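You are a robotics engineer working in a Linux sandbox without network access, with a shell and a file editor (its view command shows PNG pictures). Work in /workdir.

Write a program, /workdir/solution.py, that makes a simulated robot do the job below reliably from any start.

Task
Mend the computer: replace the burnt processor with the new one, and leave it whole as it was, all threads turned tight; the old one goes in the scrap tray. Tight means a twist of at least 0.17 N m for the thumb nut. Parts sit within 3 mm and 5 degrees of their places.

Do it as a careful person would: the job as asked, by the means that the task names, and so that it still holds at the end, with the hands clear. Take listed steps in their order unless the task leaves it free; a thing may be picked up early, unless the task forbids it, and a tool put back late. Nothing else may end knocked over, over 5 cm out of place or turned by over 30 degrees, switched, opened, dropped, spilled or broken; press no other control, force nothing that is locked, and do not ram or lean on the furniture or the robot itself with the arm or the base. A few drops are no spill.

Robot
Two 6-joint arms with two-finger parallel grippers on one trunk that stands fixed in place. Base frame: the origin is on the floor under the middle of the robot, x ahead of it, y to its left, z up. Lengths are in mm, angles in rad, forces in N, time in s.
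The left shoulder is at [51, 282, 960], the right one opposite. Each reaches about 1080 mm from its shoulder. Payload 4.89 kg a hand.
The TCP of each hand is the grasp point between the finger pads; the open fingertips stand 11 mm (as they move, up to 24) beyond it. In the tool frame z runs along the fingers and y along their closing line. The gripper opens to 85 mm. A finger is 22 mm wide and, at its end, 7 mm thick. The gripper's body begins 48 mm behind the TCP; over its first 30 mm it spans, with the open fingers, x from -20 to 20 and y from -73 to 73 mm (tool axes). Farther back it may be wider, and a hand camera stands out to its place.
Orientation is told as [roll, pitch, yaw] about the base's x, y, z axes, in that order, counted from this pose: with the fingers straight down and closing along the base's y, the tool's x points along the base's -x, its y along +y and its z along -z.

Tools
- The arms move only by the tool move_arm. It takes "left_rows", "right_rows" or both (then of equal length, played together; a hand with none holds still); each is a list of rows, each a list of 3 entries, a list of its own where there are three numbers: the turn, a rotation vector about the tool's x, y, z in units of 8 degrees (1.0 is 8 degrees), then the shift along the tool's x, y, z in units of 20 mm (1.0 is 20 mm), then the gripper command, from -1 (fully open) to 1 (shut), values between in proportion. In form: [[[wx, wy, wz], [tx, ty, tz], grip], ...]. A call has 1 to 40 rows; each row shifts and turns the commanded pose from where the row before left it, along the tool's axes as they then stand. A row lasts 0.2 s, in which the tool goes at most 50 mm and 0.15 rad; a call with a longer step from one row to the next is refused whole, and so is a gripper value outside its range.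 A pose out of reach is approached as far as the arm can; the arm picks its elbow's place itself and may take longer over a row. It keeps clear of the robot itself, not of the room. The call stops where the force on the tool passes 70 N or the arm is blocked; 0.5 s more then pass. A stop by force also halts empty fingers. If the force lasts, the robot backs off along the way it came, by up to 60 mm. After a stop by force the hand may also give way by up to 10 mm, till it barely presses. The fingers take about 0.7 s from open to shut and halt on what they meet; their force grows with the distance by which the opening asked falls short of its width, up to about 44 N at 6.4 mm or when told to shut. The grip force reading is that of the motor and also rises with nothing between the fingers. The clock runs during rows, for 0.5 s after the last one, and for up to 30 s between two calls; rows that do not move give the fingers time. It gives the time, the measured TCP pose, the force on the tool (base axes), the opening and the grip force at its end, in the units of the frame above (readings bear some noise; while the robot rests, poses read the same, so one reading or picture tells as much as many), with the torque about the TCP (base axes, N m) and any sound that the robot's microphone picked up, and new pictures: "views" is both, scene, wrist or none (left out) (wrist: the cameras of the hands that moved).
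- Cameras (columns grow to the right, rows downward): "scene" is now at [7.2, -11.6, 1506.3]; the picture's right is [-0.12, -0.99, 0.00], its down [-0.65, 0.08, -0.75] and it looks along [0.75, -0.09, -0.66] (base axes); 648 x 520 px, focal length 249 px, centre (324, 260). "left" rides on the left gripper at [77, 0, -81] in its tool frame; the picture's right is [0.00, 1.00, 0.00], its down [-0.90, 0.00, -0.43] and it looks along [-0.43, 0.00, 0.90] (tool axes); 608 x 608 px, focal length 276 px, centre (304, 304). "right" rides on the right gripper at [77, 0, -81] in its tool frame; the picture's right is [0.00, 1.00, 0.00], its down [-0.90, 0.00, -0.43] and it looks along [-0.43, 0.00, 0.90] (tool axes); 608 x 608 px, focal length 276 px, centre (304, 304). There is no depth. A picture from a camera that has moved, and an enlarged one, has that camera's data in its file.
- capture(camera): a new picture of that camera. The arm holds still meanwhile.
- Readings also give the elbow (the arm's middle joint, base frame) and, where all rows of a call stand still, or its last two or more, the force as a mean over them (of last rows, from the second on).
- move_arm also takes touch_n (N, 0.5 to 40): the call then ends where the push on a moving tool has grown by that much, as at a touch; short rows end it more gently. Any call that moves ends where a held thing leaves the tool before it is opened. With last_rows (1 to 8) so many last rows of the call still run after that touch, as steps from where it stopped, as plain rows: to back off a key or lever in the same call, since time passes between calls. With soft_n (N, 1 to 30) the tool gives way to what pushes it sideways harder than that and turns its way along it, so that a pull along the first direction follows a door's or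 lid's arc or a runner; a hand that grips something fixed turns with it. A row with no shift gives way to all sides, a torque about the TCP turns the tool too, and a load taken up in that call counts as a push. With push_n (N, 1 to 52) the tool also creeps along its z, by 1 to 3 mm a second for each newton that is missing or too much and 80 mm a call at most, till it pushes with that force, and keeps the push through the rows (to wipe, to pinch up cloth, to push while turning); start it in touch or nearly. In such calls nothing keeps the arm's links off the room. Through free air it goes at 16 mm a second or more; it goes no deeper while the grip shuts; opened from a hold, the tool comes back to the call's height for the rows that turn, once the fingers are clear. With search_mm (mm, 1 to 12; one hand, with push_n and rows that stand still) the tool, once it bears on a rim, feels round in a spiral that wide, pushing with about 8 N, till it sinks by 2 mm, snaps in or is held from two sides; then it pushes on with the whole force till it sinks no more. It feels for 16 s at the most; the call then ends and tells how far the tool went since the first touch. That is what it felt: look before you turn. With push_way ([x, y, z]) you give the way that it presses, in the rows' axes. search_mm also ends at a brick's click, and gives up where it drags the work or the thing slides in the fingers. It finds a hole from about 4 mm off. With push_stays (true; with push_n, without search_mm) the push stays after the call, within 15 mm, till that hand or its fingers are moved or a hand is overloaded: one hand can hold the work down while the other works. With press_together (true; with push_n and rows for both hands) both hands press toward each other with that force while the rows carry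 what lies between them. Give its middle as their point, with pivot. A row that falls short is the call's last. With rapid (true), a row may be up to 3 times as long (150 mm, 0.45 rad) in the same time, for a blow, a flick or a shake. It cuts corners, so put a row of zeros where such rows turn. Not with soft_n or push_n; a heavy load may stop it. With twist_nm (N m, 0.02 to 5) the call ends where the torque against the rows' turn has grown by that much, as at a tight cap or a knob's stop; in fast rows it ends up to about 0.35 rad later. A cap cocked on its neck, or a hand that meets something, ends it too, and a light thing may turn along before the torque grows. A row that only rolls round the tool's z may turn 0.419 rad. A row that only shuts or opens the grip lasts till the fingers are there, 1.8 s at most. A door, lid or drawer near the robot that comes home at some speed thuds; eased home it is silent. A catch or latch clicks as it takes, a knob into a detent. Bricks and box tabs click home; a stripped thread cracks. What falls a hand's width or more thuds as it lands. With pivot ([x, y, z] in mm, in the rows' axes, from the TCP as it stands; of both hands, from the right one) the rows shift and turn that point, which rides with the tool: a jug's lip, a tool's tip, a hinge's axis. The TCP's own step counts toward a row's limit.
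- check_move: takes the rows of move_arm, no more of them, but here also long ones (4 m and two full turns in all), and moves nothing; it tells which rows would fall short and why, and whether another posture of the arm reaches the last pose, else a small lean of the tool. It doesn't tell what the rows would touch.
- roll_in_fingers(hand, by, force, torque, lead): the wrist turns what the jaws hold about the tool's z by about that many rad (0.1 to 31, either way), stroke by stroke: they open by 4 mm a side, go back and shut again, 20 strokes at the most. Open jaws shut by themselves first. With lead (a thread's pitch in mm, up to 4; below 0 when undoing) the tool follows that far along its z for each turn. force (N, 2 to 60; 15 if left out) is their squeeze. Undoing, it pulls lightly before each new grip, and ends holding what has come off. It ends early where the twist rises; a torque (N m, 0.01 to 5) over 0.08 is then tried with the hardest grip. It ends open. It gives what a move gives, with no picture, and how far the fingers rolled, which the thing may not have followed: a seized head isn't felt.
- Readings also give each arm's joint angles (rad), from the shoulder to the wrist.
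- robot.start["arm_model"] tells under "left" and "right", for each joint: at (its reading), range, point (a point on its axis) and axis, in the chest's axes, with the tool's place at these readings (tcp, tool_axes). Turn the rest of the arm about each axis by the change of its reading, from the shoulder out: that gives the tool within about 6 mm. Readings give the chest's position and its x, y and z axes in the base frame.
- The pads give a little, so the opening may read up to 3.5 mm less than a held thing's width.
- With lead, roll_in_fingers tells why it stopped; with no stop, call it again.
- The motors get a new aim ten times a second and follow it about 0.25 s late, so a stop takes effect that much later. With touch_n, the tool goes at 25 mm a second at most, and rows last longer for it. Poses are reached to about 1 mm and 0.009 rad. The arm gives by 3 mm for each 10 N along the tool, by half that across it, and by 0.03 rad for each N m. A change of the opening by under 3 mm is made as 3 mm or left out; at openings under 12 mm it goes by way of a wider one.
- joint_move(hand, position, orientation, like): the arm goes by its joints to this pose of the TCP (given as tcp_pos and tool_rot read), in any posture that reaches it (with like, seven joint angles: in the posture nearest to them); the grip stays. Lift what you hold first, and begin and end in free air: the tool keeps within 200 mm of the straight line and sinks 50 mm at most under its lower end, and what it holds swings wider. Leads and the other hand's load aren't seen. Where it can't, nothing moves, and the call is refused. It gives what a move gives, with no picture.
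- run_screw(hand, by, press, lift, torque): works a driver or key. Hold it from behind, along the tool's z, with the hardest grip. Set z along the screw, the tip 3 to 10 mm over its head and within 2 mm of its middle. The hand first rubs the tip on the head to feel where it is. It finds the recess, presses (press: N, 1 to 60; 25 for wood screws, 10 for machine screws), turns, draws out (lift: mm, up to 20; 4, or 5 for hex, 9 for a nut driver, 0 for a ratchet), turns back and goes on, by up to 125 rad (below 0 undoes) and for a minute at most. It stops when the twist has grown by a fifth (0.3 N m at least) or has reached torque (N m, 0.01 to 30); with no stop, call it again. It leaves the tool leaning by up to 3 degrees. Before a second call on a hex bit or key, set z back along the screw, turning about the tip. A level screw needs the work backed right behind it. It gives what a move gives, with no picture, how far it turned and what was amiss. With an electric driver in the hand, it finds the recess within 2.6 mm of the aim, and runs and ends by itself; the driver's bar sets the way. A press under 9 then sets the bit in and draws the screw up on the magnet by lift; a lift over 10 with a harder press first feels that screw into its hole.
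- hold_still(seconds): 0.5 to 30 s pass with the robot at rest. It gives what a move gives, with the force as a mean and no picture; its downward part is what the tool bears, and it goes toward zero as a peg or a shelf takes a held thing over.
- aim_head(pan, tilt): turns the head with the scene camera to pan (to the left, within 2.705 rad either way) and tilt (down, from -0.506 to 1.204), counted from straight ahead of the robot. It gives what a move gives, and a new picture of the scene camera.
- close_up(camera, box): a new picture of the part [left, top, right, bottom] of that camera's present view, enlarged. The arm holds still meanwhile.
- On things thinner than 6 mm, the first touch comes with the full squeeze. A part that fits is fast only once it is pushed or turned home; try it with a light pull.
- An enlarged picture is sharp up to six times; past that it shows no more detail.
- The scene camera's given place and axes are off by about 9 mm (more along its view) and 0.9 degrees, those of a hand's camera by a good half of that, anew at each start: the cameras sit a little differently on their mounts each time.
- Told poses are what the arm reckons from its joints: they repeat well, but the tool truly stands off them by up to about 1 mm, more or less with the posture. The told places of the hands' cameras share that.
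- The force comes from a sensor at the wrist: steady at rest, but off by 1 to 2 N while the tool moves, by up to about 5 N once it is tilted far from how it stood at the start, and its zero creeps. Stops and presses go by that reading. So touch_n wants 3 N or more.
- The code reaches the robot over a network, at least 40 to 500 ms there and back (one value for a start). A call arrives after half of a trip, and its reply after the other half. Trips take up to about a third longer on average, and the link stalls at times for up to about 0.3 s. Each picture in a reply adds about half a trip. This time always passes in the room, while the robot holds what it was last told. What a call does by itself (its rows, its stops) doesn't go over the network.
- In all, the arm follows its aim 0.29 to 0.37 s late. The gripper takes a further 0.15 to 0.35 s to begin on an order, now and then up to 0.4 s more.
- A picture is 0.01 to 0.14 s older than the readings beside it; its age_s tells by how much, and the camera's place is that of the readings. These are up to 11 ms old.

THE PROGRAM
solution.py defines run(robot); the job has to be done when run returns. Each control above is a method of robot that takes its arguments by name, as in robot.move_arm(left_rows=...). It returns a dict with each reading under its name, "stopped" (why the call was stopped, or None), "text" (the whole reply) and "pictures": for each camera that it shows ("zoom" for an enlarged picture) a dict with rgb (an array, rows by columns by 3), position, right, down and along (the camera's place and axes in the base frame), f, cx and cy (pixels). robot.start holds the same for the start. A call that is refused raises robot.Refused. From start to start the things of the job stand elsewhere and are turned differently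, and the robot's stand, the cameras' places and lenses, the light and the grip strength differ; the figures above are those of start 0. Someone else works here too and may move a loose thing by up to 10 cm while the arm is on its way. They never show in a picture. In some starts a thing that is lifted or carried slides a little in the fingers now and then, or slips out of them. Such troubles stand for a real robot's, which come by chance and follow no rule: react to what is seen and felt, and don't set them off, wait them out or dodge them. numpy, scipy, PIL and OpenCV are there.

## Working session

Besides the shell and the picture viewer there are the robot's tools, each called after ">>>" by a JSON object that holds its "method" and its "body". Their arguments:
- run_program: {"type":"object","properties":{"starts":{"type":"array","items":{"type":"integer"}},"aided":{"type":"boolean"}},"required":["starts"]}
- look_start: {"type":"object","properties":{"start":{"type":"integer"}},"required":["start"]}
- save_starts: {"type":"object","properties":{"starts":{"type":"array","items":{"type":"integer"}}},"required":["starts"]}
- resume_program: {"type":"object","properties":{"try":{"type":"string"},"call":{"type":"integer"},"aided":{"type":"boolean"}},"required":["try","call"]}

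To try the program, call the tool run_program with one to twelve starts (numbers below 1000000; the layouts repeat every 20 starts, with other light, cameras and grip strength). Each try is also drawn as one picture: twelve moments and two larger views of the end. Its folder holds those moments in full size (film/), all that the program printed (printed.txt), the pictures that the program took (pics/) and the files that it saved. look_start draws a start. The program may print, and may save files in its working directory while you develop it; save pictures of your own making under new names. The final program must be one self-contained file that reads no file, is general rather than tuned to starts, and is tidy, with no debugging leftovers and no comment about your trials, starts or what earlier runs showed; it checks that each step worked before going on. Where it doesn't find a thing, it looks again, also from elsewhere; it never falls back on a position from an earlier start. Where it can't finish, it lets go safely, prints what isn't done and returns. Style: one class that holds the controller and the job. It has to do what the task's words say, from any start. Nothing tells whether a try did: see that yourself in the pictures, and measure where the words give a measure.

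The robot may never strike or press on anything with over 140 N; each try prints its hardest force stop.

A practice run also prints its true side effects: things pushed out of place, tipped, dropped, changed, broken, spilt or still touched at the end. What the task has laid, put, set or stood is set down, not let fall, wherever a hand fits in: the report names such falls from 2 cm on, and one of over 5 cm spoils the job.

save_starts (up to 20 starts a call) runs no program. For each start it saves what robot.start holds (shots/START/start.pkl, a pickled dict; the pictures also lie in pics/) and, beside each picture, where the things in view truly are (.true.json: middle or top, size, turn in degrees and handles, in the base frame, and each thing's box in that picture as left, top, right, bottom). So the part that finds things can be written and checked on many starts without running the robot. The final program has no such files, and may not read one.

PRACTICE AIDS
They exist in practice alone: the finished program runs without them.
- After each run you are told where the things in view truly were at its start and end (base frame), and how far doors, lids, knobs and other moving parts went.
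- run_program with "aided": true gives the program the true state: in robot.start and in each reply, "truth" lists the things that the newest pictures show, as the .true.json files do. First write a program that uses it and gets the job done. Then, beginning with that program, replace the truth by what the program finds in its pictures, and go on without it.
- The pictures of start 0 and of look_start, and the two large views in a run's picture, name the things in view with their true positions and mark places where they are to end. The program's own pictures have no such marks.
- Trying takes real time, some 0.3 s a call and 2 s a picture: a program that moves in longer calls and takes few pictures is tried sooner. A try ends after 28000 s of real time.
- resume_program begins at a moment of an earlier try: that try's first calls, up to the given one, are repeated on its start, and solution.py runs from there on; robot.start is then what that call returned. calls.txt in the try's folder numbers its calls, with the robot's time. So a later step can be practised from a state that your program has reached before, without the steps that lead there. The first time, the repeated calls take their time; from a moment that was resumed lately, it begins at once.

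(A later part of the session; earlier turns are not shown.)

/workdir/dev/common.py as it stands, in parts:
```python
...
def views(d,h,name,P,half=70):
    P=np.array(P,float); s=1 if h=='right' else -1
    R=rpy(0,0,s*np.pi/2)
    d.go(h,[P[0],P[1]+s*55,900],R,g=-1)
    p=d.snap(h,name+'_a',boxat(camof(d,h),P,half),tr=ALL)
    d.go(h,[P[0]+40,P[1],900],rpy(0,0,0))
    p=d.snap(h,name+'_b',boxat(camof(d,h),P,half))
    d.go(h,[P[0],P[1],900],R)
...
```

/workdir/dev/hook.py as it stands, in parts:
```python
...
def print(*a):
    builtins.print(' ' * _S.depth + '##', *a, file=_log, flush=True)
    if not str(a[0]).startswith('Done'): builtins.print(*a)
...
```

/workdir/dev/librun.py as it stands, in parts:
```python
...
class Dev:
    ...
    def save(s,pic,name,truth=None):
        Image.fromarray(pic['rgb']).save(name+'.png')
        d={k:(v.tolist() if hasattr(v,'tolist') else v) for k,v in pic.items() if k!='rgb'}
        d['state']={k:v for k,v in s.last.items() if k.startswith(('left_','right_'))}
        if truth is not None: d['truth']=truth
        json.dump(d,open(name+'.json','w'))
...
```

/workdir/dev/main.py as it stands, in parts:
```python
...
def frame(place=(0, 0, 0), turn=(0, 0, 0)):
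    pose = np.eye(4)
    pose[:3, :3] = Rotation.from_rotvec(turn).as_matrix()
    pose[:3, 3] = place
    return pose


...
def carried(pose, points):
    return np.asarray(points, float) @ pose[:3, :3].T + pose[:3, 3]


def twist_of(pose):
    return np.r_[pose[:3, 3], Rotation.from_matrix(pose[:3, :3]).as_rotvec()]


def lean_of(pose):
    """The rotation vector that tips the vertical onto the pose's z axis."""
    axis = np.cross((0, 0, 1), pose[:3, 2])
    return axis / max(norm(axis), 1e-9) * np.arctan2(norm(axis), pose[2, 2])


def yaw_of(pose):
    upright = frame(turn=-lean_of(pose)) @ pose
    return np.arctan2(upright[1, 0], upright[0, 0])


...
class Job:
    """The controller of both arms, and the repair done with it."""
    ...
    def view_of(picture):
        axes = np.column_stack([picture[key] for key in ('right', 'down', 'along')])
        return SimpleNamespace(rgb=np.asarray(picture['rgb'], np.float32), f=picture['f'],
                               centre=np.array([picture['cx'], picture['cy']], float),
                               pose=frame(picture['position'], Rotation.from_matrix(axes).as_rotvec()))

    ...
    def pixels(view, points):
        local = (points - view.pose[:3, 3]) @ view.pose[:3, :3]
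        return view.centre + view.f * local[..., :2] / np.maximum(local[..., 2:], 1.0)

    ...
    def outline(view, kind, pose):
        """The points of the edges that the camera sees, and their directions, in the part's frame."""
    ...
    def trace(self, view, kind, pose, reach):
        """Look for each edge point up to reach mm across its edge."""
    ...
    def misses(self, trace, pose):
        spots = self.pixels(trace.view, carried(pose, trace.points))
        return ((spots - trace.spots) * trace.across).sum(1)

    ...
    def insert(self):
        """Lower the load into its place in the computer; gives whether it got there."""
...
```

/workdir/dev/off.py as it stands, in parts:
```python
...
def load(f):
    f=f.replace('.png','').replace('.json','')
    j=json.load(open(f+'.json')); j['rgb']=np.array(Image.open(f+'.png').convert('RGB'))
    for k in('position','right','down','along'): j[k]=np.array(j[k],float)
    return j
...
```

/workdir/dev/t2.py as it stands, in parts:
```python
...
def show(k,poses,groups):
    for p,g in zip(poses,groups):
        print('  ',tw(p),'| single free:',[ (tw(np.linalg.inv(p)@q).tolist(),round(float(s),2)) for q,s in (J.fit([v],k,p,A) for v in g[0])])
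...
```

```bash
cd /workdir; tail -1 runs/011_start5/log.txt; f=runs/011_start1/log.txt; grep -n "Done" $f | tail -2; awk '/Done: scrap/{p=1} p' $f | cut -c1-210 | head -70
```

```text
END t 1081.1 wall 1892.977136850357
478:## Done: take off the cooler
551:## Done: scrap the burnt processor
## Done: scrap the burnt processor
> measure_seat
 > inspect socket [-59.4 0.5 0.0 y0.1 l0.0,0.0]
  .263 t502 r n8  p[755.3, -68.3, 884.8] r[-0.002, 0.0, -1.571] F[0.0, -0.3, 0.1] Tz0.0 o49.7 
  < close_up v264 
  < refine ([-60.3 -0.4 0.0 y0.0 l0.0,0.0],0.95) (v264)
 < inspect True [-60.3 -0.4 0.0 y0.0 l0.0,0.0]
 > inspect socket [-60.3 -0.4 0.0 y0.0 l0.0,0.0] 0
  .265 t506 r n12  p[803.5, -20.0, 885.8] r[0.002, -0.005, -0.002] F[-0.3, 0.3, 0.1] Tz-0.02 o49.7 
  < close_up v266 
  < refine ([-60.4 1.3 0.0 y-0.1 l0.0,0.0],0.95) (v266)
   < refine ([-60.4 1.2 1.3 y-0.0 l0.0,0.0],0.32) (v266,v264)
  < confirm False [-60.4 1.3 0.0 y-0.1 l0.0,0.0]
 < inspect True [-60.4 1.3 0.0 y-0.1 l0.0,0.0]
 < yellow_corner (0,0.59) 
< measure_seat True [-60.4 1.3 0.0 y-0.1 l0.0,0.0]
> locate new processor
 > inspect new processor [37.7 27.5 14.3 y88.6 l-12.8,-14.3]
  .267 t508 r n3  p[880.8, -4.0, 882.6] r[0.101, -0.17, -0.033] F[0.0, -0.6, 0.6] Tz0.0 o49.7 
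  < close_up v268 
  < refine ([47.8 27.1 23.2 y87.9 l-10.0,-6.6],0.41) (v268)
  < refine ([35.5 27.9 22.7 y88.2 l-3.5,15.4],0.49) (v268)
  < refine ([47.8 27.1 23.4 y87.7 l-10.6,-6.8],0.41) (v268)
  < refine ([35.5 27.9 22.7 y88.2 l-3.5,15.4],0.49) (v268)
  < refine ([39.4 27.5 12.9 y89.1 l-7.6,9.6],0.42) (v268)
  < refine ([49.4 32.7 -17.1 y89.9 l0.3,-5.6],0.44) (v268)
  < refine ([39.4 27.5 12.9 y89.1 l-7.6,9.6],0.42) (v268)
  < refine ([49.4 32.7 -17.1 y89.9 l0.3,-5.6],0.44) (v268)
 < inspect False [37.7 27.5 14.3 y88.6 l-12.8,-14.3]TRUE[89.6 170.0 8..14 y0 t0]
 ## The new processor is not where it was; looking for it.
 .269 t511 r n1  p[880.5, -3.8, 893.2] r[0.101, -0.17, -0.033] F[0.4, -0.5, 0.3] Tz0.0 o49.7 
 .270 t513 r n3  p[849.0, -13.0, 959.8] r[0.094, -0.175, -0.019] F[0.0, -0.4, 0.1] Tz0.01 o49.7 
 < capture v271 
 > scan new processor v271 [37.7 27.5 14.3 y88.6 l-12.8,-14.3]
  < has_colours False 
  < has_colours False 
  > inspect new processor [92.3 174.0 2.4 y91.6 l0.0,0.0]
   .272 t519 r n19  p[540.7, -431.0, 1029.9] r[0.007, -0.005, 0.002] F[0.0, 0.1, 0.1] Tz0.0 o49.7 
   .273 t523 l n18  p[934.6, 162.7, 871.3] r[-0.063, -0.183, 0.031] F[-0.3, -0.1, 0.3] Tz0.06 o66.3 
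   < close_up v274 
   < refine ([90.7 169.6 6.9 y89.9 l0.0,0.0],0.87) (v274)
   < yellow_corner (3,0.42) 
  < inspect True [90.7 169.6 6.9 y-0.1 l0.0,0.0]TRUE[89.6 170.0 8..14 y0 t0]
 < scan True 
< locate None 
< plan (left,[0.0 0.0 22.2 y-90.0 l0.0,0.0]) 
> pick new processor left [0.0 0.0 22.2 y-90.0 l0.0,0.0]
 > grip new processor left [0.0 0.0 22.2 y-90.0 l0.0,0.0] None
  .275 t527 l n12  p[905.7, 149.9, 815.9] r[0.003, 0.002, -1.574] F[0.1, -0.5, -0.3] Tz0.05 o51.5 
  .276 t529 l n4 {'touch_n': 6} p[905.9, 150.0, 799.4] r[0.003, 0.002, -1.572] F[0.5, 0.4, 1.7] Tz0.06 o51.5 
  .277 t530 l n1  p[905.1, 150.2, 799.3] r[0.003, 0.002, -1.572] F[0.6, 0.1, 2.6] Tz0.05 o51.5 
  .278 t531 l n1  p[904.6, 149.6, 797.7] r[-0.011, 0.002, -1.572] F[-1.2, 1.8, 8.6] Tz0.02 o52.5 
  < close_up v279 
   < refine ([90.4 169.6 6.9 y-0.0 l0.0,0.0],0.89) (v274,v279)
  < confirm True [90.4 169.6 6.9 y-0.0 l0.0,0.0]TRUE[89.6 170.0 8..14 y0 t0]
  .280 t532 l n1  p[904.1, 149.6, 796.5] r[-0.014, 0.002, -1.573] F[-2.7, 0.5, 12.2] Tz0.02 o52.8 
   .281 t534 l n6 {'touch_n': 4.0} p[904.2, 149.4, 783.1] r[-0.009, 0.002, -1.573] F[-1.0, 0.1, 4.7] Tz0.04 o54.1 row 6 (left hand): the force on the tool changed by as much as was asked; the c
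   .282 t536 l n3 {'touch_n': 4.0} p[904.6, 149.4, 781.8] r[-0.012, 0.002, -1.572] F[-0.6, 0.0, 5.1] Tz0.04 o54.1 row 3 (left hand): the force on the tool changed by as much as was asked; the c
  < lower 4.26 at [89.8 169.4 33.4 y-90.0 l0.1,0.6] goal [90.4 169.6 29.1 y-90.0 l0.0,0.0]
 < grip False 
< pick False 
> locate new processor
 > inspect new processor [90.4 169.6 6.9 y-0.0 l0.0,0.0]
  .283 t538 l n2  p[905.2, 149.2, 816.9] r[-0.011, 0.002, -1.572] F[0.0, -0.1, 0.0] Tz0.04 o51.5 
  .284 t539 l n4  p[885.0, 107.8, 868.6] r[0.187, -0.066, -1.578] F[-0.1, -0.3, 0.4] Tz0.05 o51.5 
  < close_up v285 
  < refine ([91.1 169.7 5.1 y0.0 l0.0,0.0],0.90) (v285)
  < yellow_corner (0,0.38) 
   < refine ([91.1 169.6 5.5 y-0.0 l0.0,0.0],0.90) (v285,v274)
  < confirm True [91.1 169.6 5.5 y-0.0 l0.0,0.0]TRUE[89.6 170.0 8..14 y0 t0]
```

```bash
cd /workdir; f=runs/011_start5/log.txt; grep -v "^ *\.[0-9]" $f | grep -v "refine\|close_up\|capture" | cut -c1-190 | head -120
```

```text
< find_mat [819.5 87.5 749.3 y-0.2 l0.0,0.0] 
> calibrate right
 < fix_on_grid True [3.5, 0.8, -2.6, -0.8, -0.9, 1.0]
 < fix_on_grid True [-4.7, -1.9, -0.3, -1.0, 0.0, 0.0]
 < fix_on_grid True [-0.2, -0.0, -0.1, 0.0, 0.1, 0.1]
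 < fix_on_grid True [-0.4, -1.1, -0.8, -0.1, 0.3, -0.4]
 < fix_on_grid True [0.0, -0.5, 0.3, 0.1, 0.1, -0.3]
 < fix_on_grid True [-0.3, 0.0, -0.1, 0.0, 0.1, -0.3]
< calibrate None base [-814.4 -81.8 -749.3 y0.2 l0.0,-0.0] mount [-80.4, -2.0, 82.7]
> calibrate left
 < fix_on_grid True [0.7, -6.7, 12.1, 0.2, 1.8, 1.5]
 < fix_on_grid True [8.4, 1.5, 1.0, 1.1, 1.2, 0.7]
 < fix_on_grid True [0.4, -0.3, 0.3, 0.2, -0.4, 0.0]
 < fix_on_grid True [-0.1, 4.4, 4.4, -0.7, 1.1, 0.1]
 < fix_on_grid True [-0.3, -0.4, 0.3, -0.0, 0.1, -0.1]
 < fix_on_grid True [-0.3, 0.2, -0.1, 0.0, 0.2, 0.1]
< calibrate None base [-816.2 -75.0 -749.4 y-0.2 l0.1,0.0] mount [-68.2, 2.6, 68.4]
> locate mainboard
 > scan mainboard v8 [0.0 0.0 0.0 y0.0 l0.0,0.0]
  > inspect mainboard [-60.1 -0.1 0.8 y0.3 l0.0,0.0]
  < inspect True [-61.0 0.5 0.0 y-0.0 l0.0,0.0]
 < scan True 
< locate None 
> locate new processor
 > scan new processor v8 [0.0 0.0 0.0 y0.0 l0.0,0.0]
  > inspect new processor [-169.2 -132.3 33.2 y-0.2 l0.0,0.0]
  < inspect False None
  > inspect new processor [-125.6 -137.4 78.8 y-0.2 l0.0,0.0]
  < inspect False None
 < scan False 
 > scan new processor v10 [0.0 0.0 0.0 y0.0 l0.0,0.0]
  > inspect new processor [7.6 -65.1 45.5 y-1.8 l0.0,0.0]
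   < yellow_corner (2,0.03) 
  < inspect False None
 < scan False 
 > scan new processor v12 [0.0 0.0 0.0 y0.0 l0.0,0.0]
 < scan False 
 > scan new processor v14 [0.0 0.0 0.0 y0.0 l0.0,0.0]
  < has_colours False 
  < has_colours False 
  > inspect new processor [-139.5 -137.2 42.8 y-0.1 l0.0,0.0]
   < yellow_corner (3,0.03) 
  < inspect False None
  > inspect new processor [74.6 -221.5 -6.2 y-13.7 l0.0,0.0]
   < has_colours False 
  < inspect False None
  > inspect new processor [62.3 -219.0 1.3 y-8.1 l0.0,0.0]
  < inspect False None
 < scan False 
 > scan new processor v16 [0.0 0.0 0.0 y0.0 l0.0,0.0]
  < has_colours False 
  > inspect new processor [16.1 -52.0 16.5 y0.5 l0.0,0.0]
  < inspect False None
 < scan False 
 > scan new processor v18 [0.0 0.0 0.0 y0.0 l0.0,0.0]
  < has_colours False 
 < scan False 
 > scan new processor v23 [0.0 0.0 0.0 y0.0 l0.0,0.0]
  < has_colours False 
  > inspect new processor [14.7 -11.7 -2.6 y5.4 l0.0,0.0]
  < inspect False None
 < scan False 
 > scan new processor v25 [0.0 0.0 0.0 y0.0 l0.0,0.0]
  > inspect new processor [89.3 169.3 9.7 y-1.8 l0.0,0.0]
   < yellow_corner (0,0.58) 
  < inspect True [90.4 169.6 7.4 y0.1 l0.0,0.0]
 < scan True 
< locate None 
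> locate scrap tray
 > scan scrap tray v8 [0.0 0.0 0.0 y0.0 l0.0,0.0]
  < has_colours False 
  > inspect scrap tray [70.0 -188.0 -0.9 y-3.7 l0.0,0.0]
  < inspect True [87.4 -189.3 0.0 y0.0 l0.0,0.0]
 < scan True 
< locate None 
## Done: find the computer, the new processor and the tray
> locate second nut
 > inspect second nut [-61.0 -41.5 74.8 y-0.0 l0.0,0.0]
 < inspect True [-59.7 -42.1 74.8 y-0.0 l0.0,0.0]
< locate None 
< plan (right,[0.0 0.0 29.0 y-90.0 l0.0,0.0]) 
> pick second nut right [0.0 0.0 29.0 y-90.0 l0.0,0.0]
 > grip second nut right [0.0 0.0 29.0 y-90.0 l0.0,0.0] -2.80
  < confirm True [-59.8 -41.9 74.8 y-0.0 l0.0,0.0]
  < lower 0.12 at [-59.2 -42.0 103.9 y-135.9 l-0.2,0.4] goal [-59.8 -41.9 103.8 y-136.1 l0.0,0.0]
 < grip True hold [0.3 0.0 -29.3 y135.8 l0.1,0.4]
 > unscrew
 < unscrew True 
< pick True 
> put_aside
 > hover [-55.0 -140.0 0.0 y-0.0 l0.0,0.0] 14
  < check_hold True hold [0.4 0.0 -29.3 y0.0 l-0.0,0.0] at [-54.0 -140.1 13.8 y-0.2 l-0.1,0.1]
 < hover True 
 > touch_down [-55.0 -140.0 0.0 y-0.0 l0.0,0.0]
  < lower 3.85 at [-55.3 -140.1 29.1 y-0.2 l-0.1,0.1] goal [-55.4 -140.0 25.3 y-0.0 l0.0,-0.0]
 < touch_down -0.15 
< put_aside True 
## Done: take off the second nut
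> locate first nut
 > inspect first nut [-60.9 42.5 74.8 y-0.0 l0.0,0.0]
 < inspect True [-60.7 42.3 74.8 y-0.0 l0.0,0.0]
< locate None 
< plan (left,[0.0 0.0 29.0 y-90.0 l0.0,0.0]) 
> pick first nut left [0.0 0.0 29.0 y-90.0 l0.0,0.0]
 > grip first nut left [0.0 0.0 29.0 y-90.0 l0.0,0.0] -2.80
  < confirm True [-60.7 42.1 73.7 y-0.0 l0.0,0.0]
  < lower 0.10 at [-60.3 42.4 102.8 y-173.7 l-0.2,0.3] goal [-60.7 42.1 102.7 y-173.8 l0.0,0.0]
 < grip True hold [0.3 0.0 -29.2 y173.7 l-0.3,0.3]
 > unscrew
 < unscrew True 
< pick True 
> put_aside
 > hover [-115.0 -140.0 0.0 y-0.0 l0.0,0.0] 14
  < check_hold True hold [0.2 -0.0 -29.2 y-0.0 l0.0,0.0] at [-114.5 -140.0 14.5 y0.0 l0.1,-0.1]
 < hover True 
 > touch_down [-115.0 -140.0 0.0 y-0.0 l0.0,0.0]
  < lower 2.85 at [-115.0 -140.0 28.0 y0.0 l0.1,-0.1] goal [-115.2 -140.0 25.2 y-0.0 l-0.0,-0.0]
 < touch_down -1.15 
< put_aside True 
## Done: take off the first nut
```

```bash
cd /workdir; cat > dev/rl.py <<'E'
import sys,time,json,glob,pickle,os; sys.path.insert(0,'/workdir/dev')
import numpy as np, cv2
from PIL import Image
import main as M
from types import SimpleNamespace as NS
from numpy.linalg import inv,norm
np.set_printoptions(suppress=True,linewidth=200)
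J=M.Job.__new__(M.Job)
KIND={k.name:k for k in(M.NUT,M.BAR,M.FAN,M.COOLER,M.CHIP,M.TRAY,M.SOCKET,M.BOARD)}
def recs(run): 
    out=[json.loads(l) for l in open(f'/workdir/runs/{run}/views.jsonl')]
    for r in out: r['run']=run
    return out
def pfile(r): return glob.glob(f"/workdir/runs/{r['run']}/pics/{r['n']:03d}_*.png")[0]
def view(r):
    return NS(rgb=np.array(Image.open(pfile(r)).convert('RGB'),np.float32),pose=np.array(r['pose']),f=r['f'],centre=np.array(r['centre']),n=r['n'],r=r)
def rec(run,n): return [r for r in recs(run) if r['n']==n][0]
def tw(p): l=np.degrees(M.lean_of(p)); return np.round(np.r_[p[:3,3],l[:2],np.degrees(M.yaw_of(p))],2)
def draw(v,k,pose):
    im=np.ascontiguousarray(v.rgb.astype(np.uint8)); t=J.trace(v,k,pose,0.6); m=J.misses(t,pose)
    for u in J.pixels(v,M.carried(pose,J.outline(v,k,pose)[0])): cv2.circle(im,tuple(np.round((u-.5)*16).astype(int).tolist()),16,(255,0,255),-1,cv2.LINE_AA,4)
    for u in t.spots[abs(m)<.35]: cv2.circle(im,tuple(np.round((u-.5)*16).astype(int).tolist()),20,(0,255,255),-1,cv2.LINE_AA,4)
    return im
def sheet(ims,cols=4,w=470,labels=None):
    ims=[cv2.resize(np.asarray(i,np.uint8),(w,w),interpolation=cv2.INTER_AREA) for i in ims]
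    for i,l in zip(ims,labels or []): cv2.putText(i,str(l),(4,16),0,0.5,(255,255,0),1,cv2.LINE_AA)
    cols=min(cols,len(ims))
    while len(ims)%cols: ims.append(0*ims[0])
    Image.fromarray(np.vstack([np.hstack(ims[i:i+cols]) for i in range(0,len(ims),cols)])).save('/tmp/m.png')
E
cat > dev/show.py <<'E'
exec(open('/workdir/dev/rl.py').read())
run=sys.argv[1]; ns=[int(a) for a in sys.argv[2:]]
fs=[glob.glob(f'/workdir/runs/{run}/pics/{n:03d}_*.png')[0] for n in ns]
sheet([np.array(Image.open(f).convert('RGB')) for f in fs],4 if len(ns)>3 else 3,400 if len(ns)>3 else 560,ns)
E
cat > dev/a5.py <<'E'
exec(open('/workdir/dev/rl.py').read())
import re
from scipy.spatial.transform import Rotation as Rot
for run in ('011_start1','011_start5'):
    log=open(f'runs/{run}/log.txt').read()
    mv={int(m[1]):(m[2],json.loads(m[3]),json.loads(m[4])) for m in re.finditer(r'\.(\d+) t\d+ (\w) n\d+ .*?p(\[.*?\]) r(\[.*?\])',log)}
    D=[]
    for r in recs(run):
        j=json.load(open(pfile(r).replace('.png','.json')))
        k=max(n for n in mv if n<r['n']); h,p,rot=mv[k]
        H=M.frame(p,Rot.from_euler('xyz',rot).as_rotvec()); C=M.frame(j['position'],Rot.from_matrix(np.c_[j['right'],j['down'],j['along']]).as_rotvec())
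        D.append((r['n'],r['caller'],inv(H)@C))
    ref=np.median([M.twist_of(d[2])[:3] for d in D],0); R0=Rot.from_matrix([d[2][:3,:3] for d in D]).mean()
    print(run,ref,R0.as_matrix().round(4).tolist())
    for c in sorted({d[1] for d in D}):
        e=np.array([np.r_[d[2][:3,3]-ref,(R0.inv()*Rot.from_matrix(d[2][:3,:3])).as_rotvec()*1000] for d in D if d[1]==c])
        print(' ',c,len(e),'rms',np.sqrt((e**2).mean(0)).round(2),'max',abs(e).max(0).round(2))
    print([ (d[0],(d[2][:3,3]-ref).round(2)) for d in D if d[0] in(264,266)])
print(j.keys(), j['right'],j['position'])
E
python3 dev/a5.py
```

```text
Traceback (most recent call last):
  File "/workdir/dev/a5.py", line 9, in <module>
    j=json.load(open(pfile(r).replace('.png','.json')))
                     ~~~~~^^^
  File "<string>", line 14, in pfile
IndexError: list index out of range
```

```bash
cd /workdir; ls runs/011_start1/pics | grep png | head -70 | tr '\n' ' '; ls runs/011_start1/pics | wc -l; head -12 runs/011_start1/calls.txt; cut -c1-30 runs/011_start1/views.jsonl | head -5; wc -l runs/011_start1/views.jsonl; cat runs/011_start1/pics/$(ls runs/011_start1/pics | grep json | tail -1) | cut -c1-600; du -sh runs/011*; df -h /workdir | tail -1
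```

```text
000_left.png 000_right.png 000_scene.png 003_scene.png 004_zoom.png 006_right.png 009_right.png 011_right.png 014_right.png 016_right.png 019_right.png 022_right.png 026_left.png 028_left.png 031_left.png 033_left.png 036_left.png 038_left.png 041_left.png 044_zoom.png 046_zoom.png 049_zoom.png 051_zoom.png 054_zoom.png 056_zoom.png 060_zoom.png 063_zoom.png 067_zoom.png 120_zoom.png 127_zoom.png 131_zoom.png 186_zoom.png 192_zoom.png 198_zoom.png 205_zoom.png 211_zoom.png 221_zoom.png 228_zoom.png 233_zoom.png 244_zoom.png 251_zoom.png 256_zoom.png 267_zoom.png 273_zoom.png 280_zoom.png 287_zoom.png 292_zoom.png 293_zoom.png 299_zoom.png 301_zoom.png 303_zoom.png 305_zoom.png 308_zoom.png 311_right.png 314_zoom.png 319_zoom.png 326_zoom.png 331_zoom.png 336_zoom.png 338_zoom.png 344_zoom.png 349_zoom.png 354_zoom.png 359_zoom.png 364_zoom.png 370_zoom.png 372_zoom.png 377_zoom.png 383_zoom.png 388_zoom.png 150
1 2.6 s move_arm
2 4.8 s move_arm
3 6.1 s aim_head
4 6.5 s close_up
5 10.1 s move_arm
6 10.4 s capture
7 11.7 s move_arm
8 12.0 s capture
9 15.1 s move_arm
10 15.4 s capture
11 18.4 s move_arm
12 18.7 s capture
{"n": 6, "what": "capture", "h
{"n": 8, "what": "capture", "h
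{"n": 10, "what": "capture", "
{"n": 12, "what": "capture", "
{"n": 14, "what": "capture", "
70 runs/011_start1/views.jsonl
{"position": [903.2, 71.7, 877.6], "right": [-1.0, 0.0074, -0.0057], "down": [0.0041, 0.9033, 0.429], "along": [0.0083, 0.4289, -0.9033], "f": 1510.6, "cx": 317.7, "cy": 93.1, "age_s": 0.034}
61M	runs/011_start0
37M	runs/011_start1
45M	runs/011_start4
58M	runs/011_start5
/dev/vda        252G  1.9G   80G   3% /
```

```bash
cd /workdir; python3 - <<'E'
s=open('dev/rl.py').read()
s=s.replace("""    for r in out: r['run']=run
""","""    fs=sorted(glob.glob(f'/workdir/runs/{run}/pics/*.png'),key=lambda f:int(os.path.basename(f).split('_')[0]))[-len(out):]
    for r,f in zip(out,fs): r['run']=run; r['file']=f
""")
s=s.replace("""def pfile(r): return glob.glob(f"/workdir/runs/{r['run']}/pics/{r['n']:03d}_*.png")[0]""","def pfile(r): return r['file']")
open('dev/rl.py','w').write(s)
s=open('dev/show.py').read()
s=s.replace("glob.glob(f'/workdir/runs/{run}/pics/{n:03d}_*.png')[0]","rec(run,n)['file']")
open('dev/show.py','w').write(s)
E
python3 dev/a5.py; python3 dev/show.py 011_start1 264 266 274 285
```

```text
011_start1 [-77.27043531  -0.00351568  81.80386497] [[0.0006, 0.9026, 0.4305], [1.0, -0.0004, -0.0005], [-0.0003, 0.4305, -0.9026]]
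  calibrate 14 rms [0.69 0.72 0.87 1.72 1.62 1.77] max [1.19 1.17 1.34 3.08 3.08 3.18]
  check_hold 6 rms [0.84 0.54 0.98 1.35 2.23 1.38] max [1.09 1.28 1.26 2.02 3.37 2.35]
  grip 16 rms [0.74 0.63 1.29 1.93 1.64 1.1 ] max [1.59 0.96 3.45 2.94 2.99 1.86]
  inspect 32 rms [0.55 0.74 0.89 2.39 1.72 1.01] max [1.21 1.59 2.01 5.51 5.85 2.16]
  into_tray 1 rms [0.69 0.17 1.26 1.72 2.74 0.11] max [0.69 0.17 1.26 1.72 2.74 0.11]
  locate 1 rms [0.79 0.14 1.01 1.02 2.01 0.8 ] max [0.79 0.14 1.01 1.02 2.01 0.8 ]
[(264, array([ 0.77, -0.97, -0.91])), (266, array([-0.03, -1.19, -2.01]))]
011_start5 [-76.85801115  -0.92473134  82.63233057] [[-0.0004, 0.903, 0.4297], [1.0, 0.0002, 0.0005], [0.0003, 0.4297, -0.903]]
  calibrate 14 rms [1.05 1.2  1.97 1.08 1.   1.3 ] max [2.11 2.75 3.08 2.38 1.57 2.23]
  check_hold 23 rms [0.47 0.38 0.78 1.13 0.88 0.76] max [0.9  0.81 2.69 2.17 1.73 1.51]
  fit_in 10 rms [0.17 0.88 0.26 1.4  0.52 0.51] max [0.33 1.99 0.41 2.81 1.19 1.04]
  grip 20 rms [0.48 0.79 0.79 0.91 0.75 0.62] max [1.51 3.23 2.5  2.45 1.42 0.96]
  inspect 42 rms [0.7  1.1  1.24 1.53 1.23 0.7 ] max [1.43 2.27 2.95 4.18 2.88 1.76]
  into_tray 1 rms [0.91 0.88 2.59 0.21 0.67 1.42] max [0.91 0.88 2.59 0.21 0.67 1.42]
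[]
dict_keys(['position', 'right', 'down', 'along', 'f', 'cx', 'cy', 'age_s']) [-0.9575, -0.2883, -0.0001] [777.0, -36.1, 956.9]
```

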